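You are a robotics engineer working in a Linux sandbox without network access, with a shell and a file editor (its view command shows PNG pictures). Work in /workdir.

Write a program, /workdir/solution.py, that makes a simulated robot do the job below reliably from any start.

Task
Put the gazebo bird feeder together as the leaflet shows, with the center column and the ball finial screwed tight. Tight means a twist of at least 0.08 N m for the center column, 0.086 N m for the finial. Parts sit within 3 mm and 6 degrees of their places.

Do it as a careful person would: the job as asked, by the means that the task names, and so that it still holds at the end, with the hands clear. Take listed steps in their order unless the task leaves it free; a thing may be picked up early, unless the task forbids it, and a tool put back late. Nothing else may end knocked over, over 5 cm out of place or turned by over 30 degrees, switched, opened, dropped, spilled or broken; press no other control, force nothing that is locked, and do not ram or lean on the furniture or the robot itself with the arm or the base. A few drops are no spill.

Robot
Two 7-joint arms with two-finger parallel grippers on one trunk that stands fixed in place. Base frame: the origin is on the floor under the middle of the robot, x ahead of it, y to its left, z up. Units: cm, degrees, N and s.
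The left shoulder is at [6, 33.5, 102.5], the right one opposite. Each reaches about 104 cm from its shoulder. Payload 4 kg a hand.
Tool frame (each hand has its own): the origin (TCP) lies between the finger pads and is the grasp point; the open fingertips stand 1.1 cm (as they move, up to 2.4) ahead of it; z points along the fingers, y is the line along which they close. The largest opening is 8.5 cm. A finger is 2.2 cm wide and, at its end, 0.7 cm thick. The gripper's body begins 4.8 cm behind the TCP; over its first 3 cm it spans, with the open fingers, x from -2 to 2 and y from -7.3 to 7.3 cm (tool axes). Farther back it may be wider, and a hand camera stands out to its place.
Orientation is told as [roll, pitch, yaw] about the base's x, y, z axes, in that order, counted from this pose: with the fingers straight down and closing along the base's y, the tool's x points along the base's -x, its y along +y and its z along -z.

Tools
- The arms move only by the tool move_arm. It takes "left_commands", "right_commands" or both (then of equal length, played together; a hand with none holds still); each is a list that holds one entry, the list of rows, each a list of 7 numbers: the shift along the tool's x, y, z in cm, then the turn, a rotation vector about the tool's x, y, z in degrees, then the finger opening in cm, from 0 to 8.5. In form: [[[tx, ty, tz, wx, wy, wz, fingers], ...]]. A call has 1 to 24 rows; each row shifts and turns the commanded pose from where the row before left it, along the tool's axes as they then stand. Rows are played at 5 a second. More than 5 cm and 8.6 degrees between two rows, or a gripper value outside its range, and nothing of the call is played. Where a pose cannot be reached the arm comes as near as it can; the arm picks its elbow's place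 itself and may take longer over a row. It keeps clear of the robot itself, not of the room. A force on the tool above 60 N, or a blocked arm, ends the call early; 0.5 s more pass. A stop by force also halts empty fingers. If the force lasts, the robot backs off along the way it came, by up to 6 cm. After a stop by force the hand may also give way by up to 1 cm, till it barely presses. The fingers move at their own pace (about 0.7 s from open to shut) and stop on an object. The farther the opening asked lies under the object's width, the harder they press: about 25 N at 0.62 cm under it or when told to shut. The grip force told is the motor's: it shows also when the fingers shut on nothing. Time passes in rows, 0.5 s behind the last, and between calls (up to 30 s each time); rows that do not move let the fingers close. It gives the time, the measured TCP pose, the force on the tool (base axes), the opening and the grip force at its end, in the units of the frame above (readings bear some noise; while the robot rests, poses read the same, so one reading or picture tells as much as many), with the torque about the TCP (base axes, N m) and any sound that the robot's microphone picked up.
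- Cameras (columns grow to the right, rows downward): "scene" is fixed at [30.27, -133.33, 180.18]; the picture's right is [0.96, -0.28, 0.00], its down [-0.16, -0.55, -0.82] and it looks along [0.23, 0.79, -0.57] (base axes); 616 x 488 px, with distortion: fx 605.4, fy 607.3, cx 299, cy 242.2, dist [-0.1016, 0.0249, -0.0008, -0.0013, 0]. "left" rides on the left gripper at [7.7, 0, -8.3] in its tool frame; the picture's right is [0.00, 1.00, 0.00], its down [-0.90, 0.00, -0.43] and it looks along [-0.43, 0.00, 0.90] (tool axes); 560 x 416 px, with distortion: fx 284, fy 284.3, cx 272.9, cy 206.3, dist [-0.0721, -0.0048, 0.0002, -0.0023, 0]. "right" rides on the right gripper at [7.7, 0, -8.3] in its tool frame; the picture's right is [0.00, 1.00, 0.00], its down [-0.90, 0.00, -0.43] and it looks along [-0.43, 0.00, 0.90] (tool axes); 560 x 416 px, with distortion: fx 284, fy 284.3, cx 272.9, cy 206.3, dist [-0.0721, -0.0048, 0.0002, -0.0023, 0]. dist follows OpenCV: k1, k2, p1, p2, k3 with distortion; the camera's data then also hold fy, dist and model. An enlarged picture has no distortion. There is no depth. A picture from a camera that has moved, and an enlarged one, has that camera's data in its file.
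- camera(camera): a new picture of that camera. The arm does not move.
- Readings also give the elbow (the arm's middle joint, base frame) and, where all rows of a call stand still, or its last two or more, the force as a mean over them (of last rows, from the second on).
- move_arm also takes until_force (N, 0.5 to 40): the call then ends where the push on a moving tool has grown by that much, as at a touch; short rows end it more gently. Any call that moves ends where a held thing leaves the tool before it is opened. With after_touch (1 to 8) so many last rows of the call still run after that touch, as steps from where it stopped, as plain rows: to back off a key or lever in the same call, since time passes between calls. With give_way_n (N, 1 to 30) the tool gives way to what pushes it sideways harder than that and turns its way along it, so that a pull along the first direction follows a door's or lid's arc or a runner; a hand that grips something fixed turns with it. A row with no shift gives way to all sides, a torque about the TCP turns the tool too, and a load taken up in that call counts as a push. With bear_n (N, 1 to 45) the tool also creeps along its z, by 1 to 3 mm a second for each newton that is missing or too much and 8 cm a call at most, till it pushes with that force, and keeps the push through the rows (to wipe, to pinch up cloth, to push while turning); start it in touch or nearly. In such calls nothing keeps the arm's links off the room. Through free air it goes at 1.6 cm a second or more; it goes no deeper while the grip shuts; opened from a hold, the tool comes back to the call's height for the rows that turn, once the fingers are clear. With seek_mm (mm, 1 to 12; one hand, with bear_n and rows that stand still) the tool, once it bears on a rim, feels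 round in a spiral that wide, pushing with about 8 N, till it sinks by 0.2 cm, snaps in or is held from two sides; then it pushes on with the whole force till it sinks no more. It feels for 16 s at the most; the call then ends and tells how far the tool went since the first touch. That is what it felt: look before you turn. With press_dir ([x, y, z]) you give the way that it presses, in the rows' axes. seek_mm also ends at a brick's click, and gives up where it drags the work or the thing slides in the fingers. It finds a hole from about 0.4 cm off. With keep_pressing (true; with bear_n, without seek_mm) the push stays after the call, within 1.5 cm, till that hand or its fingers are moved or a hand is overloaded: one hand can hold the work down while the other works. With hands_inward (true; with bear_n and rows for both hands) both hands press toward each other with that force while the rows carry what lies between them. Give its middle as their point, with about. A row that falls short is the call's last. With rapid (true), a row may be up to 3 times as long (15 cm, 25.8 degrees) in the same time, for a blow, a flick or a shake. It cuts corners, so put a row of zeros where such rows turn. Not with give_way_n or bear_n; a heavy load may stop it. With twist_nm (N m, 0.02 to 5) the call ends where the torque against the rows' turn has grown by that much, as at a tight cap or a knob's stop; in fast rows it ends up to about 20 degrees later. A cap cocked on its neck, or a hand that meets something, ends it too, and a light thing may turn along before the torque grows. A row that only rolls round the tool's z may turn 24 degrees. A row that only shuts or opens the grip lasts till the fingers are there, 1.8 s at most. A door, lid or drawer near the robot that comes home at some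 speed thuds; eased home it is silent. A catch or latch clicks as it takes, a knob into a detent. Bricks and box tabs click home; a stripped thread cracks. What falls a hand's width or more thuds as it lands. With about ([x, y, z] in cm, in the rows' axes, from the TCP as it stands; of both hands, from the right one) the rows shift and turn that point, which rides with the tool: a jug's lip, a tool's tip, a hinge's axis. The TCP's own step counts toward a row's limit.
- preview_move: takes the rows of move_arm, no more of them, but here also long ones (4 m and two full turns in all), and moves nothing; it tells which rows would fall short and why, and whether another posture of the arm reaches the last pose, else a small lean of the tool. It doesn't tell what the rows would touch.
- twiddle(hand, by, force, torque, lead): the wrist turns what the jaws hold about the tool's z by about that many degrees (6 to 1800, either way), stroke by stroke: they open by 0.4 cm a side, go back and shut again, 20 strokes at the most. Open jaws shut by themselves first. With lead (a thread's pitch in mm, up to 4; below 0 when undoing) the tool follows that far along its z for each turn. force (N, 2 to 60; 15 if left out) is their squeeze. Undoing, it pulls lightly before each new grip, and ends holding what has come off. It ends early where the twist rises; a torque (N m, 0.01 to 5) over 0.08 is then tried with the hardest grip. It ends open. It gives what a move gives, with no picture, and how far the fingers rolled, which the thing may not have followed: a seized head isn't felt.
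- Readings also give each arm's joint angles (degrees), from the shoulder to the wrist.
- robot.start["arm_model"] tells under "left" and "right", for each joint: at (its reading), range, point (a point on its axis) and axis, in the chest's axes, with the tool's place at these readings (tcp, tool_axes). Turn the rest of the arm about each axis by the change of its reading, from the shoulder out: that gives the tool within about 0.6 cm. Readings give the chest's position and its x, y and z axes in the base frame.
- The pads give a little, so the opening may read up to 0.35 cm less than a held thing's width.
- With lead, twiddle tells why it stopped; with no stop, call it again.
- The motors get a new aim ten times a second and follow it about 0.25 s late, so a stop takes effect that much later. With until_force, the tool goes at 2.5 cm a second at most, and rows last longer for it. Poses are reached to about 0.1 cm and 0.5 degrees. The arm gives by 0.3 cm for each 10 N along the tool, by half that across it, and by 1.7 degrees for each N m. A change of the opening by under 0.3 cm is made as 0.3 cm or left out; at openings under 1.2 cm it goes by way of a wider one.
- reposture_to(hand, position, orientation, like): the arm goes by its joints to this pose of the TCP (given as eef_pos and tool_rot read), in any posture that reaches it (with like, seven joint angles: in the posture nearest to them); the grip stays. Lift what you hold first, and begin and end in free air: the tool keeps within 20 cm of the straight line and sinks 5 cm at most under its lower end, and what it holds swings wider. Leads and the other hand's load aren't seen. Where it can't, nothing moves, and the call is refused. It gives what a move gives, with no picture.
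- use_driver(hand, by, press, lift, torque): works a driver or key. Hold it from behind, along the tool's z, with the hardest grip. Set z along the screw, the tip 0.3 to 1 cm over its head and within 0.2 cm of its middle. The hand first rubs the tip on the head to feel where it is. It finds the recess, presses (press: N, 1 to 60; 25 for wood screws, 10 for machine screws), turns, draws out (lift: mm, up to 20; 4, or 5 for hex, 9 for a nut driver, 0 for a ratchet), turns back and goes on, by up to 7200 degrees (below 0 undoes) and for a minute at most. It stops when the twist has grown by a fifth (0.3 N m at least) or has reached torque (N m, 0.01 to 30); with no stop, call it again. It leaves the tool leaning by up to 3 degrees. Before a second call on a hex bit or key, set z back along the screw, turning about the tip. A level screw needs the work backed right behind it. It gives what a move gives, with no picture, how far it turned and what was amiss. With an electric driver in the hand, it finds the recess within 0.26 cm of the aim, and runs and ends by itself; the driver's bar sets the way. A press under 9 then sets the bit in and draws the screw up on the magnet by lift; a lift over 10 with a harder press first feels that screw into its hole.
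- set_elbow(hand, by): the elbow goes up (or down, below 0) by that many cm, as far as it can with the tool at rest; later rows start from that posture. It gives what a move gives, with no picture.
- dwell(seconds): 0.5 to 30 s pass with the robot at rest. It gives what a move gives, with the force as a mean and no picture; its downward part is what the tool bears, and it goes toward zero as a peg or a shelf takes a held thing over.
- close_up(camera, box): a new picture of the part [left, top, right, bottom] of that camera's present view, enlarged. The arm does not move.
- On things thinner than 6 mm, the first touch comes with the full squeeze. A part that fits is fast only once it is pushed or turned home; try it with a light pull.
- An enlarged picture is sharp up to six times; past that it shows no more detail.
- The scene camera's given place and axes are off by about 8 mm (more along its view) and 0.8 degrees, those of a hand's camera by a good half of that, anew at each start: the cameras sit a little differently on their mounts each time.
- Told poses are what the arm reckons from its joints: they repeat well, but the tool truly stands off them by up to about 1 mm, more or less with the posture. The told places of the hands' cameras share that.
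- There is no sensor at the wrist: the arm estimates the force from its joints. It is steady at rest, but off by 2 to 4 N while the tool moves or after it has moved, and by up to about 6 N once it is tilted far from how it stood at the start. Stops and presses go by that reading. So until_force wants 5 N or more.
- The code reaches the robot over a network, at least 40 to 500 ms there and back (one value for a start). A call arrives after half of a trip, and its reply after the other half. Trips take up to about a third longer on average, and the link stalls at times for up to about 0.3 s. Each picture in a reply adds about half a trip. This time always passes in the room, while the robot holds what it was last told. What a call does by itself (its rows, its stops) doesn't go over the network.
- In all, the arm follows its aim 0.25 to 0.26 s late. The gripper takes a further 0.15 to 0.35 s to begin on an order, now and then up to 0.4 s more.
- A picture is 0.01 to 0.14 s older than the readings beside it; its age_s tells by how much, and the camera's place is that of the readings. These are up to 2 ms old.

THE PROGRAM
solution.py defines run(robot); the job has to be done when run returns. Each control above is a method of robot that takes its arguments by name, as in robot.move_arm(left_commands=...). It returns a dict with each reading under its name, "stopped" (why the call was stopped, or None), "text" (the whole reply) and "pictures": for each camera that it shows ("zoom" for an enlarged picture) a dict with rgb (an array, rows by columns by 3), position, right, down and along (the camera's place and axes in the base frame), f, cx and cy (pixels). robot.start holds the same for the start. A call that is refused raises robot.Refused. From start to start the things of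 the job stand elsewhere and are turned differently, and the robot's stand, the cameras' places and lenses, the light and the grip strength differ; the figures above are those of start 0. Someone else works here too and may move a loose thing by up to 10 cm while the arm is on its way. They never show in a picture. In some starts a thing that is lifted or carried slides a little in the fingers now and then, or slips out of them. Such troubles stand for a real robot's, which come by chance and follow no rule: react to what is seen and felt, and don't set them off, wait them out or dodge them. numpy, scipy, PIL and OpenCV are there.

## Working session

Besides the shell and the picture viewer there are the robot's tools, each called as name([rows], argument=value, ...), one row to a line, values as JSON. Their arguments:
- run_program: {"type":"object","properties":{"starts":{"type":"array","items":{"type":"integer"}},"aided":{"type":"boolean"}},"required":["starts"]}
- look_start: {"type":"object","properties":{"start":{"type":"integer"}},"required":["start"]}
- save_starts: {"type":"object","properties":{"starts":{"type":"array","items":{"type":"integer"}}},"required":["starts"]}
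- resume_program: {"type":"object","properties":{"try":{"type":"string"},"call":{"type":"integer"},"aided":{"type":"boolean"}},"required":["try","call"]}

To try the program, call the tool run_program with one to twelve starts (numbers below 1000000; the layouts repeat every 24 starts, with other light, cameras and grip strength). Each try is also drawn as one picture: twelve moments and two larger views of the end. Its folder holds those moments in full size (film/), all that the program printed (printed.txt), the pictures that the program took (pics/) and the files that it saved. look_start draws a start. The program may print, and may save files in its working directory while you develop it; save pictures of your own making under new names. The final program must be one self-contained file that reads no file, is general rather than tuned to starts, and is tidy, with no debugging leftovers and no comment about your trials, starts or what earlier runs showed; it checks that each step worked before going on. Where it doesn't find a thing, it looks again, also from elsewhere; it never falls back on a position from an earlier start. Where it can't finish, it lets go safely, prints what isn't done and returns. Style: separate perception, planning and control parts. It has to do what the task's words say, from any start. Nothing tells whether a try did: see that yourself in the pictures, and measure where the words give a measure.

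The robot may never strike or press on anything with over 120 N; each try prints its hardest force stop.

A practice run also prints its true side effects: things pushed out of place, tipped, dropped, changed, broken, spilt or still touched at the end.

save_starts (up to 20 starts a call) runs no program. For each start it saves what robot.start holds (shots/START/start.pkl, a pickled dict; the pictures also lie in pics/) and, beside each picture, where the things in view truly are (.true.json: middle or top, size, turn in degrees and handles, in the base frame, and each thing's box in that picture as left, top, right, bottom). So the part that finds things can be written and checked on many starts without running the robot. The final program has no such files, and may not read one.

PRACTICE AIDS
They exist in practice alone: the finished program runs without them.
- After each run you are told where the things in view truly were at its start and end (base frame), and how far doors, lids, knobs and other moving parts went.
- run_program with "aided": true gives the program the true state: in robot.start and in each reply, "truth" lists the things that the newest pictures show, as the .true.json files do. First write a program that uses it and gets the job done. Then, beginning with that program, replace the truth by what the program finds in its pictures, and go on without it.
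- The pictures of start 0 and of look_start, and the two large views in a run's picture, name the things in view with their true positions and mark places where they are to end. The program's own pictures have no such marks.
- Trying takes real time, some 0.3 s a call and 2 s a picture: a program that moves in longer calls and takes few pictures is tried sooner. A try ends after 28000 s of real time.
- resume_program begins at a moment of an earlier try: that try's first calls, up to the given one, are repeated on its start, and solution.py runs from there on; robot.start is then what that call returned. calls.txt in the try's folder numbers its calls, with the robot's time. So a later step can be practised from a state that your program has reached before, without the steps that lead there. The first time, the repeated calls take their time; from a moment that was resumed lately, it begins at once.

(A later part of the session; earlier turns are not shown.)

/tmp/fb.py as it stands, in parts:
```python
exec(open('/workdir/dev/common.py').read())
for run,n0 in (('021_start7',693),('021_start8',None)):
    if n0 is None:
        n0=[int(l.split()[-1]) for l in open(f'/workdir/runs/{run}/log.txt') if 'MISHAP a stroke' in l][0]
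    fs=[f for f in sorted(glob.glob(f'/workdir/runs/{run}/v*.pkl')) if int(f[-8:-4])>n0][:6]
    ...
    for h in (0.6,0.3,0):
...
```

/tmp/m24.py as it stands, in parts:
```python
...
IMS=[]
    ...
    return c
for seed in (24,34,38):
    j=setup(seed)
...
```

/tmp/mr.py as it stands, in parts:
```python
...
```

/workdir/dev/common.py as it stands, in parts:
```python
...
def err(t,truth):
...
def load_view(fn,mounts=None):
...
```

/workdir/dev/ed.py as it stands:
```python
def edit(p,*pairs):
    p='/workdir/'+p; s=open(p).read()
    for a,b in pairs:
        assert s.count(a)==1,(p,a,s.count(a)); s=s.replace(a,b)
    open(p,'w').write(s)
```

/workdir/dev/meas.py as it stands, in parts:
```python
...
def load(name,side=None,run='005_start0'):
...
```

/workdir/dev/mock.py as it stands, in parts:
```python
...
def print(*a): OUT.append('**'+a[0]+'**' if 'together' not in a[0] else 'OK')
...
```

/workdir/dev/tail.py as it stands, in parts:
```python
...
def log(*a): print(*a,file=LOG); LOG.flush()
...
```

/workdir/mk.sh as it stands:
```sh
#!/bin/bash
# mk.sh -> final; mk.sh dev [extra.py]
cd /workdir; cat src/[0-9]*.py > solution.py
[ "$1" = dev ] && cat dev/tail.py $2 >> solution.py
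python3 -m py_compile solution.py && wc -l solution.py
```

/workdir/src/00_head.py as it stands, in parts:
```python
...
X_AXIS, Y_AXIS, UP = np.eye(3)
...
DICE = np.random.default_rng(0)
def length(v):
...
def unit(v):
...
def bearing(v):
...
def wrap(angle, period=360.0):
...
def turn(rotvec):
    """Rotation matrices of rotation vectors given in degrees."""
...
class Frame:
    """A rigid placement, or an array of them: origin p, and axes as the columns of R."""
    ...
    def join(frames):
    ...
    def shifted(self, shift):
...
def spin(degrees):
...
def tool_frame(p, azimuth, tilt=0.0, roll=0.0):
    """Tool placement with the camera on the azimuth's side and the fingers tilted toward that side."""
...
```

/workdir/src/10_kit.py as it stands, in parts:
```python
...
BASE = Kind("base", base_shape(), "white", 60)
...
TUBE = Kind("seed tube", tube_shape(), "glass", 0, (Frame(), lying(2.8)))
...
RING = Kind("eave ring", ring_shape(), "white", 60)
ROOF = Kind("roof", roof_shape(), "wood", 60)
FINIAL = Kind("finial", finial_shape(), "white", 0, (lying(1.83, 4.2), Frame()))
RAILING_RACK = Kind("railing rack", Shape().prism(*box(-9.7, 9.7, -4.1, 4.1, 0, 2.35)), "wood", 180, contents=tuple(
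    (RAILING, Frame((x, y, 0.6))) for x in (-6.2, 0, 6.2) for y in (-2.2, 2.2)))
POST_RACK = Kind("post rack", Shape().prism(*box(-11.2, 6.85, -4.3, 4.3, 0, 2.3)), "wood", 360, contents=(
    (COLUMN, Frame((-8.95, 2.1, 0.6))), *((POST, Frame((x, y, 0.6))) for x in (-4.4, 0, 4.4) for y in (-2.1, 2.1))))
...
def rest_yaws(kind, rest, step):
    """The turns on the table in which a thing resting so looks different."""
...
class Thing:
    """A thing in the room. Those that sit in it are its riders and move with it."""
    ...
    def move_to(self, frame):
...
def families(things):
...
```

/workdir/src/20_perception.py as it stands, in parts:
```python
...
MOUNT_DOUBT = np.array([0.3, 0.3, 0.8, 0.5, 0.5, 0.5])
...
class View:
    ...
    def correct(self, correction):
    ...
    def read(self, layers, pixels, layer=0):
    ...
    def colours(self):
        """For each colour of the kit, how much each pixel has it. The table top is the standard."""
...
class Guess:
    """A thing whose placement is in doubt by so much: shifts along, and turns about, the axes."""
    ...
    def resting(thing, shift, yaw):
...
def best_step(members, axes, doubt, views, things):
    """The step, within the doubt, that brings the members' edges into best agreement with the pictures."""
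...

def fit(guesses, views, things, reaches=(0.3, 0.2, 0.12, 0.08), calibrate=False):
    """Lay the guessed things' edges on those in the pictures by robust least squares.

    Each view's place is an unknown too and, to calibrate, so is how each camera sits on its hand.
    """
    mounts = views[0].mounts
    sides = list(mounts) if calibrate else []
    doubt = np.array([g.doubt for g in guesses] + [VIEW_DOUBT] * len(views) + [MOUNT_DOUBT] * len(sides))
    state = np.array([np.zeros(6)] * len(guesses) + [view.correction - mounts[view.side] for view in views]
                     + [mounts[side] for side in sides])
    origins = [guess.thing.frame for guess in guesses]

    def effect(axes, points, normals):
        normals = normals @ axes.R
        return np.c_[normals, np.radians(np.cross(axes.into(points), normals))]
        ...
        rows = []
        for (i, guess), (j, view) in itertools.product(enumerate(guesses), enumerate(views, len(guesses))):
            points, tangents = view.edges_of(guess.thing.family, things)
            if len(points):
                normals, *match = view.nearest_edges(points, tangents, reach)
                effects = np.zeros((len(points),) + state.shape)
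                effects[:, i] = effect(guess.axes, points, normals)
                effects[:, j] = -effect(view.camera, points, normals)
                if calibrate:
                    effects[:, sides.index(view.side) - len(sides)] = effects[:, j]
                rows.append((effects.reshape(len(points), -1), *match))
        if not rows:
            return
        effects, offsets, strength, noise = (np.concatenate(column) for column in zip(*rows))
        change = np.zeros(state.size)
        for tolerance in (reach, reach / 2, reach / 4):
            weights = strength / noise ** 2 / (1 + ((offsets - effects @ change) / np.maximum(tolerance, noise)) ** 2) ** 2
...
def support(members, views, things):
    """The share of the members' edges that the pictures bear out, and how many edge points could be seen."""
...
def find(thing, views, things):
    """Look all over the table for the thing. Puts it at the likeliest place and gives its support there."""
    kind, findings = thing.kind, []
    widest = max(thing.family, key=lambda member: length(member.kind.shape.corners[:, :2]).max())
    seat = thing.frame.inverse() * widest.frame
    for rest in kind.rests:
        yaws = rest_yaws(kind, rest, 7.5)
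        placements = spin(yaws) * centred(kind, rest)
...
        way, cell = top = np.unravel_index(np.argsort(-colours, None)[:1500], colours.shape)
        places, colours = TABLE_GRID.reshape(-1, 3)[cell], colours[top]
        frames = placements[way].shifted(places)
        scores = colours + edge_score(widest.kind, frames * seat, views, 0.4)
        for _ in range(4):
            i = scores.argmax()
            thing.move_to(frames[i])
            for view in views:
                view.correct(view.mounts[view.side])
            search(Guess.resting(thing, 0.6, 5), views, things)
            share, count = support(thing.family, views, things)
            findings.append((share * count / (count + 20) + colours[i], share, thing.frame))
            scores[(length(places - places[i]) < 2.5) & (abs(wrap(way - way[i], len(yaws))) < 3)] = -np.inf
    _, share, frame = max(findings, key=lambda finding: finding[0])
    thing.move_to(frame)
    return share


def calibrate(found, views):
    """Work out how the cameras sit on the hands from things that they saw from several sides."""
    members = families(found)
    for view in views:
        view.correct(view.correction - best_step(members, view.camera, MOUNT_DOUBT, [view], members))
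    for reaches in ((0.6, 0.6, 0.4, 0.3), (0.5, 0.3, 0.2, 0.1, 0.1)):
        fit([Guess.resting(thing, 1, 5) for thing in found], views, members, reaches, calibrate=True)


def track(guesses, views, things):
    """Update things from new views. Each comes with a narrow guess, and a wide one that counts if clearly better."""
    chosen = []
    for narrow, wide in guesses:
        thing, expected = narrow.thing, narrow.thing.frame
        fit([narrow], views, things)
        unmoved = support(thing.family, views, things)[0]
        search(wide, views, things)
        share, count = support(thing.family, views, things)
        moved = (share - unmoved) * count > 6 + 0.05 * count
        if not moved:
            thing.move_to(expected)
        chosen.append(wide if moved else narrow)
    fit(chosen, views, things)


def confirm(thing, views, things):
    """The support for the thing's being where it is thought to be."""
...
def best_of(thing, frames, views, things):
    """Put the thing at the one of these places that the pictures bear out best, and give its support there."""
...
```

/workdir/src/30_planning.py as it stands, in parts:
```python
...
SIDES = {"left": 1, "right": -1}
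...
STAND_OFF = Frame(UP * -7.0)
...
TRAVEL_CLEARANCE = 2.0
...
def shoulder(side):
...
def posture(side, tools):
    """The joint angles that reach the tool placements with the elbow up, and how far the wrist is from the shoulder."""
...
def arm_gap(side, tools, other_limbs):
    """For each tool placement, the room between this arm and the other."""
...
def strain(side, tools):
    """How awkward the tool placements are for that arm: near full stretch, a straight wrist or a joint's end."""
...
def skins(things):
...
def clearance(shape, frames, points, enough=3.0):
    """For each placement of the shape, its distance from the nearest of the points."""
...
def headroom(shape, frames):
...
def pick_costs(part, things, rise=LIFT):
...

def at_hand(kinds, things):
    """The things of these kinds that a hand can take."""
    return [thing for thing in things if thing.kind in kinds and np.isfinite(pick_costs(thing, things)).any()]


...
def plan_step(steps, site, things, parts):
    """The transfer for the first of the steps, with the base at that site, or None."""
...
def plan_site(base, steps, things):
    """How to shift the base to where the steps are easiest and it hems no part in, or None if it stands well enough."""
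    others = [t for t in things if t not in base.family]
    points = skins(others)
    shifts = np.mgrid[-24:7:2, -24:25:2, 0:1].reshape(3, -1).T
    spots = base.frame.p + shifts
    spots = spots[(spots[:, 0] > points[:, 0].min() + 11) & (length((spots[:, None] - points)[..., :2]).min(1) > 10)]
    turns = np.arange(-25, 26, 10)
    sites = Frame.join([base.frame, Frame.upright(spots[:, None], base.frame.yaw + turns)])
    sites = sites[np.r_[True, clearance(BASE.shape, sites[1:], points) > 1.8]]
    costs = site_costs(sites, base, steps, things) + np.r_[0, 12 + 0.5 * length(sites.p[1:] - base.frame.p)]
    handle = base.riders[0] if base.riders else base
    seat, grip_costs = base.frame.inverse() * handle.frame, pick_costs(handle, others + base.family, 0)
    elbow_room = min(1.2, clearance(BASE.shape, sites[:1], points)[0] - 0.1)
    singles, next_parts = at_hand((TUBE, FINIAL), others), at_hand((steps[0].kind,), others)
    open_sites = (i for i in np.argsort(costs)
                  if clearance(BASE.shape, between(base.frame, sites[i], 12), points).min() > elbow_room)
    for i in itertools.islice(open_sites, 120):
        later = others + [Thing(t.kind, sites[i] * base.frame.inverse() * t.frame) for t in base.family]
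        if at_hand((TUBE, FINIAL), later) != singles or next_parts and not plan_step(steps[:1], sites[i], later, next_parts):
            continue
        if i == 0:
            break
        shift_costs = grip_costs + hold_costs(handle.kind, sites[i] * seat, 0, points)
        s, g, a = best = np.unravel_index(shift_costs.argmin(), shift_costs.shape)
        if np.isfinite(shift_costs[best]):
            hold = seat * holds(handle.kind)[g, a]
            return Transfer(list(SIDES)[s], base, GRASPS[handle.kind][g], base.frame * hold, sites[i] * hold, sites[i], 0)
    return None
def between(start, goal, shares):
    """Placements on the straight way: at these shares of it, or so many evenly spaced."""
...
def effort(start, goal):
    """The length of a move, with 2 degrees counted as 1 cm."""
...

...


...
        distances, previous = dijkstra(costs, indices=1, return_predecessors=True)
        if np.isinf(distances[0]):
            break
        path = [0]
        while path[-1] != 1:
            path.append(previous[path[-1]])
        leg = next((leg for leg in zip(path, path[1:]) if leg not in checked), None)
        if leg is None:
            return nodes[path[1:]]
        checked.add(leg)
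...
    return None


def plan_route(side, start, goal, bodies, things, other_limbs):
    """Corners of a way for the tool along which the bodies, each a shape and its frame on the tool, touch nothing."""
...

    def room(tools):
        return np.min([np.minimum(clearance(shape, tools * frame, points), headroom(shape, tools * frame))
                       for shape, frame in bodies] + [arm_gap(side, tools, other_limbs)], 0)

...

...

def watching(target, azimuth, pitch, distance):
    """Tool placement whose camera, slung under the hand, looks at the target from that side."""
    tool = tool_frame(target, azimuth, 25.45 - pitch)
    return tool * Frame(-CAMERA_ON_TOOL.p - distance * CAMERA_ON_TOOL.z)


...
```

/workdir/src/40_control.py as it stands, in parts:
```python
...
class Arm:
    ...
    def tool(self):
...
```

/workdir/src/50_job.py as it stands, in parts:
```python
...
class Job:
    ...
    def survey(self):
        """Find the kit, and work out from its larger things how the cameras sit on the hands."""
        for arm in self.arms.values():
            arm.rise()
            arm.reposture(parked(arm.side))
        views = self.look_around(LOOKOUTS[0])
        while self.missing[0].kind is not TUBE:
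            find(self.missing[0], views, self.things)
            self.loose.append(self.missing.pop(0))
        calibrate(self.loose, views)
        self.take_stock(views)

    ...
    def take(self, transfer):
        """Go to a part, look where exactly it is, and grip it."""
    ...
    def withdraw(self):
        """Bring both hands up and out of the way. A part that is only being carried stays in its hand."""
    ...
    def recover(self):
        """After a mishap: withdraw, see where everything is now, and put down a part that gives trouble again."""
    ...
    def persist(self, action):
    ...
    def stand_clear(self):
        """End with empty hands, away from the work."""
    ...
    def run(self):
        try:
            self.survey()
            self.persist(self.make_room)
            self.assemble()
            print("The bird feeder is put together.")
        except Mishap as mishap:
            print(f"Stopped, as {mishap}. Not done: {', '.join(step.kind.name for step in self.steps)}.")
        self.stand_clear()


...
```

```bash
cd /workdir && python3 - <<'EOF'
s=open('src/30_planning.py').read()
a=s.index('def plan_route('); b=s.index('def watching(')
s=s[:a]+'''def waypoints(side, ends, count):
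    """Tool placements drawn by chance: a little inward of the ends, over the way between them, and in easy postures."""
    end = ends[DICE.integers(2, size=count)]
    close = Frame(end.p + 6 * unit(shoulder(side) - end.p) + DICE.normal(0, 4, (count, 3)),
                  turn(DICE.normal(0, (8, 8, 25), (count, 3))) @ end.R)
    over = between(*ends, DICE.uniform(0, 1, 2 * count)).shifted(DICE.uniform((-14, -12, 0), (2, 12, 24), (2 * count, 3)))
    spots = over.p[count:]
    easy = tool_frame(spots, bearing(spots - shoulder(side)) + DICE.uniform(-110, 110, count), DICE.uniform(0, 50, count))
    return Frame.join([close, over[:count], easy])


def cheapest_path(nodes, toll):
    """The corners of the cheapest way from the first node to the second. Legs are asked for their toll only at need."""
    costs, checked = effort(nodes[:, None], nodes[None]) + 6, set()
    for _ in range(600):
        distances, previous = dijkstra(costs, indices=1, return_predecessors=True)
        if np.isinf(distances[0]):
            break
        path = [0]
        while path[-1] != 1:
            path.append(previous[path[-1]])
        leg = next((leg for leg in zip(path, path[1:]) if leg not in checked), None)
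        if leg is None:
            return nodes[path[1:]]
        checked.add(leg)
        costs[leg] = costs[leg[::-1]] = costs[leg] + toll(between(nodes[leg[0]], nodes[leg[1]], int(costs[leg] / 1.5) - 2))
    return None


def plan_route(side, start, goal, bodies, things, other_limbs):
    """Corners of a way for the tool along which the bodies, each a shape and its frame on the tool, touch nothing."""
    points, ends = skins(things), Frame.join([start, goal])

    def room(tools):
        return np.min([np.minimum(clearance(shape, tools * frame, points), headroom(shape, tools * frame))
                       for shape, frame in bodies] + [arm_gap(side, tools, other_limbs)], 0)

    room_at_ends, strained_ends = room(ends), strain(side, ends) > 2

    def reachable(tools):
        excused = (strained_ends & (effort(tools[:, None], ends) < 8)).any(1) & (posture(side, tools)[1] < 73.2)
        return np.isfinite(strain(side, tools)) | excused

    def roomy(tools):
        widening = room_at_ends - 0.35 + 0.15 * np.maximum(effort(tools[:, None], ends) - 4, 0)
        return room(tools) > np.minimum(margin, widening.min(1))

    def toll(tools):
        return np.minimum(strain(side, tools), 3).sum() if reachable(tools).all() and roomy(tools).all() else np.inf

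    nodes = Frame.join([ends * STAND_OFF] + [ends.shifted(UP * rise) for rise in (4, 8, 13, 19, 26)])
    for count, margin in ((12, TRAVEL_CLEARANCE), (40, TRAVEL_CLEARANCE), (70, TRAVEL_CLEARANCE), (40, TRAVEL_CLEARANCE / 2)):
        nodes = Frame.join([nodes, waypoints(side, ends, count)])
        nodes = nodes[reachable(nodes) & roomy(nodes)]
        route = cheapest_path(Frame.join([ends, nodes]), toll)
        if route is not None:
            return route
    return None


'''+s[b:]
open('src/30_planning.py','w').write(s)
EOF
(python3 /tmp/mr.py 34 38 61 62 63 64 65 > /tmp/a.txt 2>&1 & python3 /tmp/mr.py 66 34 67 68 69 70 71 > /tmp/b.txt 2>&1; wait); cat /tmp/a.txt /tmp/b.txt | cut -c1-330 | sed 's/pos-[lr][0-3] //g; s/col-l0 sw90//'
```

```text
Still running in the background as job /tmp/bash_jobs.1000/38e35e9d13af (pid 5566).
```

```bash
cat /tmp/bash_jobs.1000/38e35e9d13af/stdout /tmp/bash_jobs.1000/38e35e9d13af/stderr
```

```text
34 [74. -9.] [66. -8.]   [aside] fin-r5 bas-r0  tub-r1 rai-r2 rai-l10 rai-r3 rai-r2 [ROOM] [aside] rai-r10 rai-l5 rai-r3 rin-r2 roo-l1 fin-l1 sw90 OK 57s
38 [75.  3.] [64.  2.]   [aside] fin-l5 bas-l0  tub-r1 rai-r4 rai-r4 rai-l4 rai-l2 rai-r3 rai-l3 rin-r1 roo-l1 fin-l1 sw90 OK 63s
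61 [78.  1.] [65. -2.]   [aside] fin-r6 bas-r0  tub-r1 rai-r4 rai-r4 rai-l4 rai-r3 rai-r3 rai-l3 rin-r1 roo-l1 fin-r1 sw90 OK 57s
62 [79.  3.] [62.  3.]   [aside] fin-r4 bas-r0  tub-r1 rai-l4 rai-l4 rai-r2 rai-l3 rai-r3 rai-r3 rin-r1 roo-l2 fin-r1 sw90 OK 39s
63 [74.  4.] [67.  1.]   [aside] fin-r6 bas-l0  tub-r1 rai-r4 rai-r5 rai-r4 rai-l5 rai-r3 rai-l4 rin-r1 roo-l1 fin-r1 sw90 OK 61s
64 [70. 12.] [63. 10.]   [aside] fin-l4 bas-l0  tub-l1 rai-r3 rai-l6 rai-l4 rai-r2 rai-r3 rai-l4 rin-r2 roo-l1 fin-r1 sw90 OK 42s
65 [ 73. -12.] [65. -5.]   [aside] fin-l5 bas-r0  tub-r1 rai-r3 rai-l4 rai-r3 rai-l4 rai-r2 rai-l4 rin-r1 roo-l1 fin-l1 sw90 OK 68s
66 [71. 14.] [63.  9.]   [aside] fin-l5 bas-l0  tub-r1 rai-r6 rai-l4 rai-r3 rai-l4 rai-r3 rai-l3 rin-r2 roo-l1 fin-l0 sw90 OK 67s
34 [74. -9.] [66. -8.]   [aside] fin-r5 bas-r0  tub-r1 rai-r2 rai-l10 rai-r3 rai-r2 [ROOM] [aside] rai-r10 rai-l5 rai-r3 rin-r2 roo-l1 fin-l1 sw90 OK 56s
67 [73. -2.] [65.  1.]   [aside] fin-r5 bas-r0  tub-r1 rai-r3 rai-l5 rai-r3 rai-r5 rai-l3 rai-r3 rin-r1 roo-l1 fin-r1 sw90 OK 44s
68 [78.  3.] [71.  4.]   [aside] fin-r5 bas-l0  tub-r1 [ROOM] [aside] **Looking again, as no hand can bring the railing to its seat.** [ROOM] [aside] **Looking again, as no hand can bring the railing to its seat.** [ROOM] [aside] **Looking again, as no hand can bring the railing to its seat.** [ROOM] [aside] **Looking
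69 [78.  6.] [70.  3.]   [aside] fin-r5 bas-l0  tub-r1 rai-r3 rai-l3 rai-r5 [ROOM] [aside] **Looking again, as no hand can bring the railing to its seat.** [ROOM] [aside] **Looking again, as no hand can bring the railing to its seat.** [ROOM] [aside] **Looking again, as no hand can bring the railing to its seat.** [RO
70 [74.  4.] [63. -3.]   [aside] fin-l4 bas-l0  tub-r1 rai-l6 rai-r4 rai-r4 rai-l6 rai-r3 rai-r3 rin-r1 roo-l1 fin-l1 sw90 OK 45s
71 [77. -3.] [66. -7.]   [aside] fin-r4 bas-l0  tub-r1 rai-l4 rai-r2 rai-r4 rai-r4 rai-l2 rai-r3 rin-r1 roo-l1 fin-l1 sw90 OK 41s
```

```bash
cd /workdir && sed -i 's/for seed in (24,34,38)/for seed in map(int,sys.argv[1:])/' /tmp/m24.py && python3 /tmp/m24.py 68 69 34
```

```text
17 212 now [77.98  2.86 74.  ] -9.0 242.0 [([72.0, 5.0], -14, 78), ([74.0, 3.0], -14, 81), ([74.0, 5.0], -14, 83), ([74.0, 1.0], -14, 83)]
15 156 now [71.26  4.   74.  ] -32.0 332.0 [([73.0, 4.0], -17, 78), ([71.0, 4.0], -17, 79), ([71.0, 4.0], -7, 80), ([71.0, 4.0], -47, 86)]
place [[inf inf inf inf inf inf]
 [inf inf inf inf inf inf]]
pick [0.48 0.63 0.5  0.65 0.71 2.97 1.34 1.4  2.49  inf 3.14  inf]
pick [0.25 0.4  0.35 0.5  0.74 1.96 1.27 1.4  2.29  inf 2.81  inf]
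pick [1.28 1.43 2.18 2.33 2.5  2.58 1.44 1.4  2.6  2.29 3.22 2.57]
pick [1.48 1.63 2.16 2.31 2.43 2.57 1.32 1.4  2.37 2.29 2.89 2.57]
pick [1.43 1.58 2.18  inf 2.46  inf 0.67 0.53 1.15 0.73 1.52 0.83]
pick [2.36 2.51 2.63  inf 2.6   inf 0.58 0.6  0.9  0.73 0.97 0.61]
17 368 now [78.28  6.44 74.  ] 172.0 249.0 [([70.0, 4.0], -173, 69), ([70.0, 6.0], -173, 72), ([70.0, 4.0], -163, 73), ([68.0, 6.0], 157, 74)]
12 218 now [70.33  3.15 74.  ] -154.0 165.0 [([72.0, -1.0], -139, 36), ([70.0, 5.0], -139, 36), ([70.0, 3.0], -169, 38), ([70.0, 5.0], -169, 38)]
place [[inf inf inf inf inf inf]
 [inf inf inf inf inf inf]]
pick [1.07 1.22 1.06 1.07 1.44 0.76 1.41 1.4  2.57 2.26 3.19 2.57]
pick [1.84 1.99 2.73 2.88 3.14 2.87 0.76 0.65 1.19 0.81 1.47 0.79]
pick [0.7  0.85 0.69 0.84 1.2  1.22 0.62 0.65 0.95 0.81 0.9  0.56]
17 330 now [73.79 -9.38 74.  ] 174.0 390.0 [([66.0, -7.0], -171, 231), ([68.0, -9.0], -171, 237), ([66.0, -5.0], -171, 240), ([68.0, -7.0], -171, 242)]
11 108 now [65.86 -7.3  74.  ] -152.0 23.0 [([66.0, -7.0], -157, 22), ([66.0, -5.0], -157, 22), ([66.0, -7.0], -152, 23), ([68.0, -5.0], -157, 23)]
place [[2.75 2.9  1.71 1.85 1.28 1.25]
 [ inf  inf  inf  inf  inf  inf]]
pick [ inf  inf  inf  inf  inf  inf 0.74 0.72 1.14 0.75 1.42 0.58]
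pick [ inf  inf  inf  inf  inf  inf 0.36 0.46 0.87 0.75 1.16 0.71]
```

View /workdir/m1.png

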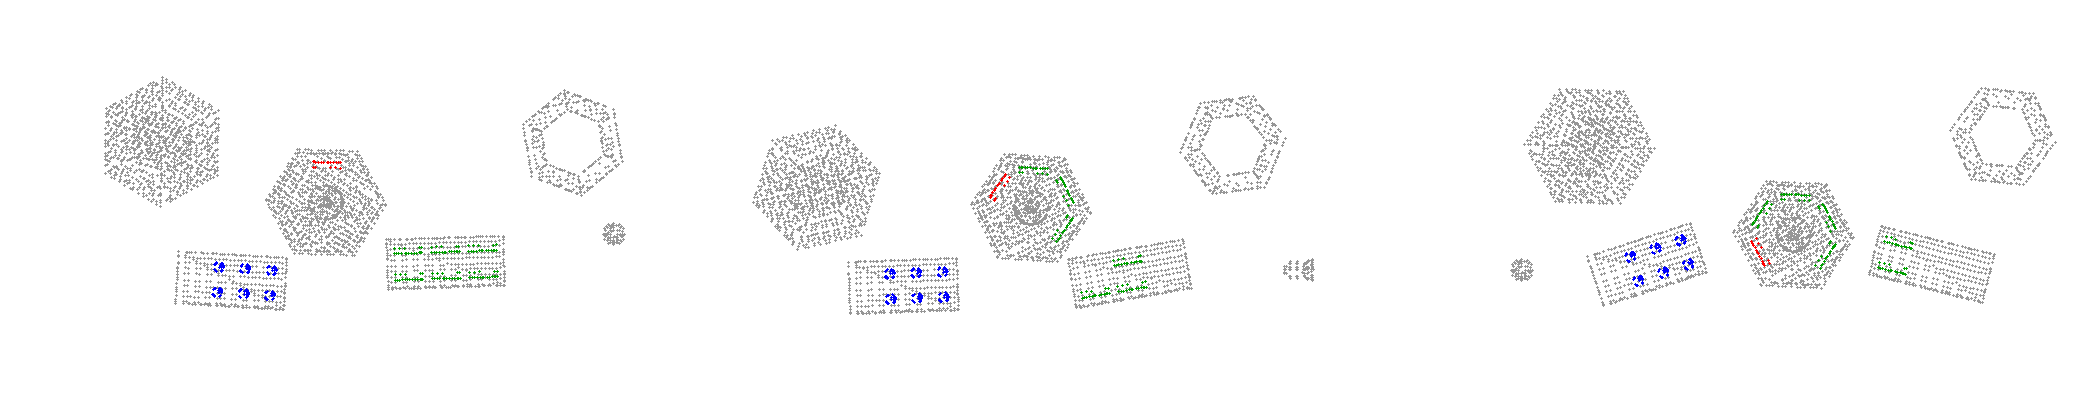

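```bash
cd /workdir && python3 - <<'EOF'
exec(open('dev/ed.py').read())
edit('src/30_planning.py',
('''def at_hand(kinds, things):
    """The things of these kinds that a hand can take."""
    return [thing for thing in things if thing.kind in kinds and np.isfinite(pick_costs(thing, things)).any()]
''','''def at_hand(part, things):
    return np.isfinite(pick_costs(part, things)).any()
'''),
('''    singles, next_parts = at_hand((TUBE, FINIAL), others), at_hand((steps[0].kind,), others)
''','''    singles = [t for t in others if t.kind in (TUBE, FINIAL) and at_hand(t, others)]
    parts = [t for t in others if t.kind is steps[0].kind and at_hand(t, others)]
'''),
('''        if at_hand((TUBE, FINIAL), later) != singles or next_parts and not plan_step(steps[:1], sites[i], later, next_parts):
''','''        if not all(at_hand(t, later) for t in singles) or parts and not plan_step(steps[:1], sites[i], later, parts):
'''),
('turns = np.arange(-25, 26, 10)','turns = np.arange(-85, 86, 10) if base.riders else np.arange(-25, 26, 10)'))
EOF
cp /tmp/mr.py /tmp/m24.py dev/
(timeout 560 python3 /tmp/mr.py 68 34 72 73 74 > /tmp/a.txt 2>&1 & timeout 560 python3 /tmp/mr.py 69 75 76 77 78 > /tmp/b.txt 2>&1; wait); cat /tmp/a.txt /tmp/b.txt | sed 's/pos-[lr][0-3] //g; s/col-l0 sw90//' | cut -c1-250
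```

```text
68 [78.  3.] [71.  4.]   [aside] fin-r5 bas-l0  tub-r1 [ROOM] bas-l0 rai-l2 rai-r5 rai-l2 rai-l3 rai-r3 rai-r5 rin-r1 roo-l2 fin-r1 sw90 OK 59s
34 [74. -9.] [66. -8.]   [aside] fin-r5 bas-r0  tub-r1 rai-r2 rai-l10 rai-r3 rai-r2 [ROOM] bas-r0 rai-r2 rai-r3 rin-r2 roo-l1 fin-l1 sw90 OK 46s
72 [69.  7.] [67.  9.]   bas-l0  tub-r1 rai-r3 [ROOM] bas-l0 rai-l3 rai-r3 rai-r3 rai-l3 rai-l3 rin-r1 roo-l1 fin-r2 sw90 OK 40s
73 [71.  7.] [62.  4.]   [aside] fin-r4 bas-l0  tub-r1 rai-r4 rai-r4 rai-r5 rai-l3 rai-r3 rai-l5 rin-r1 roo-l1 fin-r1 sw90 OK 45s
74 [76. 14.] [69. 10.]   [aside] fin-l4 bas-l0  tub-r1 rai-r6 rai-l5 rai-r4 rai-l5 rai-l4 rai-l4 rin-r2 roo-l1 fin-l1 sw90 OK 41s
69 [78.  6.] [71.  5.]   [aside] fin-r5 bas-l0  tub-r1 rai-r3 rai-l3 rai-r5 [ROOM] bas-l0 rai-r5 rai-l3 rai-l2 rin-r1 roo-l2 fin-r1 sw90 OK 66s
75 [74. -4.] [66. -6.]   [aside] fin-r4 bas-r0  tub-r1 rai-r4 rai-l5 rai-r3 rai-r3 rai-l6 rai-r3 rin-r1 roo-l1 fin-r1 sw90 OK 60s
76 [79. 12.] [64.  7.]   [aside] fin-l9 bas-l0  tub-r1 [ROOM] bas-l0 rai-l4 rai-r4 rai-r3 rai-l4 rai-l2 rai-r4 rin-r1 roo-l1 fin-l2 sw90 OK 65s
77 [72.  8.] [67.  6.]   [aside] fin-r4 bas-l0  tub-r1 rai-l4 rai-l4 rai-r3 rai-l3 rai-l3 rai-r7 rin-r2 roo-l1 fin-r1 sw90 OK 44s
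78 [77.  3.] [68. -1.]   [aside] fin-l5 bas-r0  tub-r1 rai-r3 rai-r4 rai-l3 rai-r3 rai-l7 rai-l3 rin-r1 roo-l1 fin-l1 sw90 OK 58s
```

```bash
cd /workdir && cat > dev/x_force.py <<'EOF'
def RESUME(job):
    rng=np.random.default_rng(int(abs(job.arms['left'].tool.p).sum()*1000))
    job.survey(); job.persist(job.make_room)
    shift_at=rng.choice([16,14,12,10,6,-1,-1,-1]); lose_at=rng.choice([16,15,12,9,6,3,2,1]); log('FORCE',shift_at,lose_at)
    while job.steps:
        if len(job.steps)==shift_at:
            G=globals(); sc=G['site_costs']; want=rng.choice([-55,-25,25,55])
            G['site_costs']=lambda sites,base,*a: sc(sites,base,*a)+3*abs(wrap(sites.yaw-base.frame.yaw-want))
            job.persist(job.make_room); G['site_costs']=sc
        if len(job.steps)==lose_at:
            job.withdraw(); log('FORCE lose base'); job.base.move_to(job.base.frame.shifted(np.array([3.,3,0]))); job.recover()
        job.persist(job.fit_part)
    print('done'); job.stand_clear()
EOF
grep -n "yaw\b" src/20_perception.py | head; sed -n '/^def find(/,/^def calibrate/p' src/20_perception.py | head -12
```

```text
132:    def resting(thing, shift, yaw):
133:        return Guess(thing, Frame(thing.middle), (shift, shift, 0.03, 0.01, 0.01, yaw))
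def find(thing, views, things):
    """Look all over the table for the thing. Puts it at the likeliest place and gives its support there."""
    kind, findings = thing.kind, []
    widest = max(thing.family, key=lambda member: length(member.kind.shape.corners[:, :2]).max())
    seat = thing.frame.inverse() * widest.frame
    for rest in kind.rests:
        yaws = rest_yaws(kind, rest, 7.5)
        placements = spin(yaws) * centred(kind, rest)
        colours = colour_scores(widest, placements * seat, views, things)
        way, cell = top = np.unravel_index(np.argsort(-colours, None)[:1500], colours.shape)
        places, colours = TABLE_GRID.reshape(-1, 3)[cell], colours[top]
        frames = placements[way].shifted(places)
```

```bash
cd /workdir && python3 - <<'EOF'
exec(open('dev/ed.py').read())
edit('src/20_perception.py',
('''        yaws = rest_yaws(kind, rest, 7.5)
''','''        yaws = np.arange(0, 360, 7.5) if thing.riders else rest_yaws(kind, rest, 7.5)
'''),
('''    _, share, frame = max(findings, key=lambda finding: finding[0])
    thing.move_to(frame)
    return share


def calibrate''','''    frame = max(findings, key=lambda finding: finding[0])[1]
    return best_of(thing, frame * spin(np.arange(0, 360, kind.period if thing.riders else 360)), views, things)


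def calibrate'''),
('findings.append((share * count / (count + 20) + colours[i], share, thing.frame))','findings.append((share * count / (count + 20) + colours[i], thing.frame))'))
EOF
python3 /tmp/fb.py | grep start; python3 dev/t_find.py 2>&1 | tail -32 | cut -c1-130; ./mk.sh dev dev/x_force.py
```

```text
021_start7 0.6978042426497953 [66.75  6.18 74.03] -85.58651801570353 [-0.05  0.08 -0.59] 5.493664264678955
021_start8 0.703923900118906 [63.54  7.51 74.14] -24.24329568010203 [ 0.04  0.01 -0.24] 5.422472715377808
1884 solution.py
```

```bash
cd /workdir && cat dev/t_find.py; cat > dev/t_survey.py <<'EOF'
# t_survey.py run.. : repeat the survey offline from the first six pictures
exec(open('/workdir/dev/common.py').read())
for run in sys.argv[1:]:
    mounts={s:np.zeros(6) for s in SIDES}
    views=[load_view(f,mounts)[0] for f in sorted(glob.glob(run+'/v*.pkl'))[:6]]; truth=sum([v.data['truth'] or [] for v in views],[])
    W=[]; t0=time.time()
    for k in (BASE,RING,ROOF,RAILING_RACK,POST_RACK,TUBE,FINIAL):
        if k is TUBE: calibrate(W,views)
        t=Thing(k,Frame()); s=find(t,views,families(W)); W.append(t)
    print(run[5:],' '.join('%s %.2f %s'%(t.kind.name[:6],confirm(t,views,families(W))[0],'' if err(t,truth) is None else '%.2f'%length(err(t,truth)[:2])) for t in W),'%.0fs'%(time.time()-t0),flush=True)
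EOF
python3 dev/t_survey.py runs/021_start* > /tmp/a.txt & python3 dev/t_survey.py runs/020_start* > /tmp/b.txt; wait; cat /tmp/a.txt /tmp/b.txt
```

```text
exec(open('/workdir/dev/common.py').read())
for run in sys.argv[1:]:
    mounts={s:np.zeros(6) for s in('left','right')}
    if os.path.exists(f'/workdir/runs/{run}/survey.pkl'):
        pics=[p for p in pickle.load(open(f'/workdir/runs/{run}/survey.pkl','rb'))['pics'] if p['side']!='scene' and p['f']<400]
        views=[View(p,p['side'],mounts,hands_of(p['reading'])) for p in pics]; truth=[t for p in pics for t in p['truth']]
    else:
        views=[load_view(f,mounts)[0] for f in sorted(glob.glob(f'/workdir/runs/{run}/v*.pkl'))[:6]]; truth=[t for v in views for t in v.data['truth'] or []]
    found=[]; first=[]; t0=time.time()
    for kinds in ((BASE,RING,ROOF,RAILING_RACK,POST_RACK),(TUBE,FINIAL)):
        for k in kinds:
            t=Thing(k,Frame()); first.append(find(t,k.rests,views,families(found))); found.append(t)
        calibrate(found,views)
    print(run,round(time.time()-t0,1),'s',np.array(first),np.array([support(t.family,views,families(found))[0] for t in found]),[None if e is None else float(abs(e[:2]).max().round(2)) for t in found for e in [err(t.family[-1],truth)]])
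    overlay(views,families(found),families(found))
021_start0 base 0.84 0.05 eave r 0.90 0.12 roof 0.73 0.06 railin 0.82  post r 0.69  seed t 0.87 0.09 finial 0.65  13s
021_start10 base 0.82 0.15 eave r 0.80 0.03 roof 0.71 0.73 railin 0.60  post r 0.70  seed t 0.64 0.08 finial 0.68  12s
021_start11 base 0.84 0.06 eave r 0.84 0.10 roof 0.73 0.06 railin 0.75  post r 0.75  seed t 0.82 0.13 finial 0.66  12s
021_start25 base 0.83 0.06 eave r 0.30 0.98 roof 0.73 0.09 railin 0.80  post r 0.71  seed t 0.57 0.23 finial 0.59  12s
021_start29 base 0.86 0.06 eave r 0.89 0.20 roof 0.74 0.20 railin 0.42  post r 0.73  seed t 0.76 0.15 finial 0.67  12s
021_start3 base 0.87 0.07 eave r 0.90 0.06 roof 0.74 0.03 railin 0.81  post r 0.79  seed t 0.83 0.11 finial 0.69  12s
021_start7 base 0.84 0.13 eave r 0.90 0.16 roof 0.86 0.08 railin 0.81  post r 0.80  seed t 0.69 0.07 finial 0.64  12s
021_start8 base 0.88 0.06 eave r 0.88 0.06 roof 0.83 0.03 railin 0.81  post r 0.79  seed t 0.89 0.13 finial 0.80  11s
020_start1 base 0.84 0.11 eave r 0.89 0.05 roof 0.73 0.04 railin 0.79  post r 0.70  seed t 0.76 0.13 finial 0.60  12s
020_start2 base 0.85 0.06 eave r 0.88 0.13 roof 0.72 0.10 railin 0.81  post r 0.73  seed t 0.76 0.10 finial 0.65  12s
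020_start4 base 0.86 0.09 eave r 0.91 0.06 roof 0.77 0.11 railin 0.79  post r 0.70  seed t 0.87 0.12 finial 0.64  13s
020_start5 base 0.86 0.14 eave r 0.88 0.12 roof 0.75 0.05 railin 0.78  post r 0.74  seed t 0.78 0.14 finial 0.63  12s
020_start6 base 0.84 0.06 eave r 0.93 0.09 roof 0.73 0.15 railin 0.79  post r 0.68  seed t 0.71 0.11 finial 0.73  12s
020_start9 base 0.83 0.12 eave r 0.89 0.21 roof 0.79 0.11 railin 0.82  post r 0.78  seed t 0.89 0.21 finial 0.68  12s
```

```bash
cd /workdir && cat > /tmp/ts.py <<'EOF'
exec(open('/workdir/dev/common.py').read())
for run in sys.argv[2:]:
  for rep in range(int(sys.argv[1])):
    mounts={s:np.zeros(6) for s in SIDES}; fs=sorted(glob.glob('runs/'+run+'/v*.pkl'))
    views=[load_view(f,mounts)[0] for f in fs[:6]]; truth=sum([v.data['truth'] or [] for v in views],[]); m0=pickle.load(open(fs[8],'rb'))['mounts']
    W=[]; first=[]
    for k in (BASE,RING,ROOF,RAILING_RACK,POST_RACK):
        t=Thing(k,Frame()); s=find(t,views,families(W)); W.append(t); first.append((s,t.frame))
    calibrate(W,views)
    print(run,np.array([s for s,_ in first]),'moved',np.array([length(f.p-t.frame.p) for (_,f),t in zip(first,W)]).round(1),'sup',np.array([support(t.family,views,families(W))[0] for t in W]),'views',np.array([support(families(W),[v],families(W))[0] for v in views]),'dm',[round(float(abs(mounts[s]-m0[s]).max()),2) for s in SIDES],flush=True)
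EOF
python3 /tmp/ts.py 5 021_start10 021_start29 > /tmp/a.txt & python3 /tmp/ts.py 8 021_start25 > /tmp/b.txt; wait; cat /tmp/a.txt /tmp/b.txt
```

```text
021_start10 [0.46 0.47 0.46 0.54 0.56] moved [0.5 0.6 0.9 0.5 0.4] sup [0.84 0.91 0.73 0.78 0.72] views [0.75 0.73 0.81 0.82 0.87 0.9 ] dm [0.04, 0.04]
021_start10 [0.48 0.47 0.46 0.54 0.55] moved [0.3 0.6 0.9 0.5 0.3] sup [0.84 0.91 0.73 0.77 0.71] views [0.75 0.73 0.82 0.82 0.86 0.9 ] dm [0.01, 0.01]
021_start10 [0.53 0.59 0.46 0.54 0.54] moved [0.4 0.5 0.9 0.6 0.4] sup [0.84 0.91 0.73 0.4  0.72] views [0.7  0.68 0.73 0.68 0.75 0.77] dm [0.03, 0.01]
021_start10 [0.55 0.62 0.46 0.57 0.51] moved [0.4 0.3 0.9 0.2 0.4] sup [0.84 0.91 0.74 0.38 0.72] views [0.68 0.68 0.71 0.69 0.76 0.78] dm [0.05, 0.04]
021_start10 [0.57 0.47 0.46 0.54 0.5 ] moved [0.3 0.6 0.9 0.5 0.5] sup [0.84 0.91 0.73 0.78 0.72] views [0.75 0.73 0.81 0.82 0.86 0.9 ] dm [0.02, 0.02]
021_start29 [0.35 0.54 0.47 0.53 0.41] moved [0.2 0.7 0.9 0.5 0.7] sup [0.86 0.89 0.75 0.8  0.73] views [0.76 0.78 0.84 0.88 0.84 0.84] dm [0.07, 0.08]
021_start29 [0.48 0.55 0.47 0.54 0.41] moved [0.2 0.7 0.9 0.5 0.7] sup [0.86 0.89 0.75 0.8  0.73] views [0.76 0.78 0.84 0.88 0.84 0.84] dm [0.1, 0.11]
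021_start29 [0.36 0.53 0.46 0.43 0.41] moved [0.1 0.7 0.9 0.4 0.7] sup [0.86 0.89 0.75 0.41 0.73] views [0.71 0.73 0.76 0.72 0.75 0.73] dm [0.05, 0.06]
021_start29 [0.36 0.54 0.48 0.39 0.41] moved [0.1 0.7 0.8 0.4 0.7] sup [0.86 0.89 0.75 0.41 0.73] views [0.71 0.73 0.76 0.72 0.75 0.73] dm [0.04, 0.04]
021_start29 [0.35 0.56 0.52 0.44 0.41] moved [0.2 0.7 0.8 0.3 0.7] sup [0.86 0.89 0.75 0.41 0.73] views [0.71 0.73 0.76 0.72 0.76 0.73] dm [0.06, 0.07]
021_start25 [0.52 0.74 0.5  0.51 0.43] moved [0.3 0.7 0.4 0.4 0.1] sup [0.83 0.84 0.73 0.79 0.26] views [0.53 0.72 0.59 0.71 0.66 0.75] dm [0.1, 0.08]
021_start25 [0.52 0.74 0.5  0.51 0.45] moved [0.3 0.4 0.4 0.5 0.1] sup [0.83 0.33 0.73 0.8  0.25] views [0.52 0.72 0.59 0.71 0.57 0.7 ] dm [0.09, 0.1]
021_start25 [0.52 0.74 0.51 0.51 0.43] moved [0.3 0.7 0.4 0.4 0.5] sup [0.82 0.84 0.73 0.8  0.71] views [0.76 0.8  0.75 0.76 0.75 0.82] dm [0.11, 0.1]
021_start25 [0.52 0.74 0.51 0.51 0.44] moved [0.3 0.7 0.4 0.4 0.5] sup [0.83 0.84 0.73 0.8  0.7 ] views [0.76 0.8  0.75 0.76 0.75 0.82] dm [0.11, 0.11]
021_start25 [0.51 0.74 0.5  0.52 0.44] moved [0.4 0.8 0.4 0.4 0.1] sup [0.83 0.29 0.73 0.79 0.26] views [0.53 0.72 0.59 0.71 0.56 0.71] dm [0.08, 0.07]
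021_start25 [0.51 0.74 0.5  0.51 0.44] moved [0.4 0.8 0.4 0.5 0.5] sup [0.83 0.29 0.73 0.8  0.71] views [0.76 0.8  0.75 0.76 0.66 0.78] dm [0.1, 0.1]
021_start25 [0.53 0.74 0.5  0.51 0.44] moved [0.3 0.7 0.4 0.4 0.5] sup [0.82 0.84 0.73 0.8  0.7 ] views [0.76 0.8  0.75 0.76 0.75 0.82] dm [0.12, 0.11]
021_start25 [0.51 0.74 0.51 0.52 0.43] moved [0.3 0.4 0.4 0.4 0.5] sup [0.83 0.32 0.73 0.8  0.71] views [0.76 0.8  0.75 0.76 0.67 0.77] dm [0.09, 0.09]
```

```bash
cd /workdir && python3 - <<'EOF'
exec(open('dev/ed.py').read())
s=open('src/20_perception.py').read()
a=s.index('def calibrate('); b=s.index('def track(')
s=s[:a]+'''def calibrate(views):
    """Work out how the cameras sit on the hands, from the kit's larger things as they saw them from several sides."""
    for _ in range(2):
        found = []
        for thing in [Thing(kind, Frame()) for kind in (BASE, RING, ROOF, RAILING_RACK, POST_RACK)]:
            find(thing, views, families(found))
            found.append(thing)
        members = families(found)
        for view in views:
            view.correct(view.correction - best_step(members, view.camera, MOUNT_DOUBT, [view], members))
        for reaches in ((0.6, 0.6, 0.4, 0.3), (0.5, 0.3, 0.2, 0.1, 0.1)):
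            fit([Guess.resting(thing, 1, 5) for thing in found], views, members, reaches, free_mounts=True)


'''+s[b:]
open('src/20_perception.py','w').write(s)
edit('src/20_perception.py',('0.08), calibrate=False):','0.08), free_mounts=False):'),("an unknown too and, to calibrate, so is","an unknown too and, with free_mounts, so is"),('list(mounts) if calibrate else','list(mounts) if free_mounts else'),('                if calibrate:','                if free_mounts:'))
edit('src/50_job.py',
('''        """Find the kit, and work out from its larger things how the cameras sit on the hands."""
''','''        """Calibrate the cameras and find the kit."""
'''),
('''        while self.missing[0].kind is not TUBE:
            find(self.missing[0], views, self.things)
            self.loose.append(self.missing.pop(0))
        calibrate(self.loose, views)
''','''        calibrate(views)
'''),
('''            self.survey()
''','''            self.persist(self.survey)
'''))
EOF
cat > dev/t_survey.py <<'EOF'
# t_survey.py run.. : repeat the survey offline from the first six pictures
exec(open('/workdir/dev/common.py').read())
for run in sys.argv[1:]:
    mounts={s:np.zeros(6) for s in SIDES}
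    views=[load_view(f,mounts)[0] for f in sorted(glob.glob(run+'/v*.pkl'))[:6]]; truth=sum([v.data['truth'] or [] for v in views],[])
    W=[]; t0=time.time(); calibrate(views); S=[]
    for k in sorted((BASE,RING,ROOF,RAILING_RACK,POST_RACK,TUBE,FINIAL),key=lambda k:-len(k.shape.skin)):
        t=Thing(k,Frame()); S.append(find(t,views,families(W))); W.append(t)
    print(run[5:],' '.join('%s %.2f %s'%(t.kind.name[:4],s,'' if err(t,truth) is None else '%.2f'%length(err(t,truth)[:2])) for t,s in zip(W,S)),'%.0fs'%(time.time()-t0),flush=True)
EOF
python3 dev/t_survey.py runs/021_start* runs/021_start25 > /tmp/a.txt & python3 dev/t_survey.py runs/020_start* runs/021_start{10,25,29} > /tmp/b.txt; wait; cat /tmp/a.txt /tmp/b.txt;  ./mk.sh dev dev/x_force.py
```

```text
021_start0 base 0.84 0.05 roof 0.73 0.08 rail 0.82  post 0.69  eave 0.90 0.11 seed 0.86 0.09 fini 0.65  29s
021_start10 base 0.84 0.05 roof 0.72 0.14 rail 0.78  post 0.72  eave 0.91 0.06 seed 0.69 0.04 fini 0.73  26s
021_start11 base 0.84 0.06 roof 0.73 0.09 rail 0.75  post 0.75  eave 0.84 0.09 seed 0.81 0.11 fini 0.65  26s
021_start25 base 0.83 0.05 roof 0.73 0.09 rail 0.79  post 0.70  eave 0.83 0.31 seed 0.56 0.20 fini 0.58  27s
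021_start29 base 0.85 0.05 roof 0.75 0.19 rail 0.81  post 0.72  eave 0.88 0.21 seed 0.76 0.14 fini 0.66  25s
021_start3 base 0.87 0.07 roof 0.73 0.02 rail 0.80  post 0.78  eave 0.89 0.05 seed 0.82 0.10 fini 0.68  27s
021_start7 base 0.84 0.13 roof 0.86 0.08 rail 0.81  post 0.80  eave 0.89 0.16 seed 0.70 0.08 fini 0.64  26s
021_start8 base 0.88 0.06 roof 0.82 0.01 rail 0.81  post 0.80  eave 0.87 0.07 seed 0.89 0.13 fini 0.79  26s
021_start25 base 0.83 0.05 roof 0.72 0.09 rail 0.80  post 0.70  eave 0.83 0.33 seed 0.57 0.20 fini 0.59  27s
020_start1 base 0.84 0.11 roof 0.73 0.04 rail 0.79  post 0.70  eave 0.87 0.07 seed 0.74 0.13 fini 0.59  28s
020_start2 base 0.85 0.07 roof 0.73 0.09 rail 0.81  post 0.71  eave 0.89 0.09 seed 0.76 0.06 fini 0.67  27s
020_start4 base 0.86 0.09 roof 0.76 0.10 rail 0.79  post 0.69  eave 0.91 0.06 seed 0.87 0.12 fini 0.63  27s
020_start5 base 0.85 0.14 roof 0.76 0.07 rail 0.78  post 0.73  eave 0.87 0.10 seed 0.77 0.10 fini 0.63  27s
020_start6 base 0.84 0.05 roof 0.72 0.15 rail 0.79  post 0.68  eave 0.92 0.10 seed 0.71 0.10 fini 0.72  25s
020_start9 base 0.83 0.11 roof 0.78 0.10 rail 0.81  post 0.78  eave 0.88 0.21 seed 0.89 0.20 fini 0.67  27s
021_start10 base 0.84 0.05 roof 0.72 0.15 rail 0.78  post 0.72  eave 0.91 0.06 seed 0.69 0.04 fini 0.73  26s
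021_start25 base 0.83 0.06 roof 0.72 0.08 rail 0.79  post 0.70  eave 0.83 0.33 seed 0.57 0.22 fini 0.59  27s
021_start29 base 0.85 0.05 roof 0.74 0.19 rail 0.81  post 0.73  eave 0.88 0.20 seed 0.75 0.14 fini 0.66  27s
1886 solution.py
```

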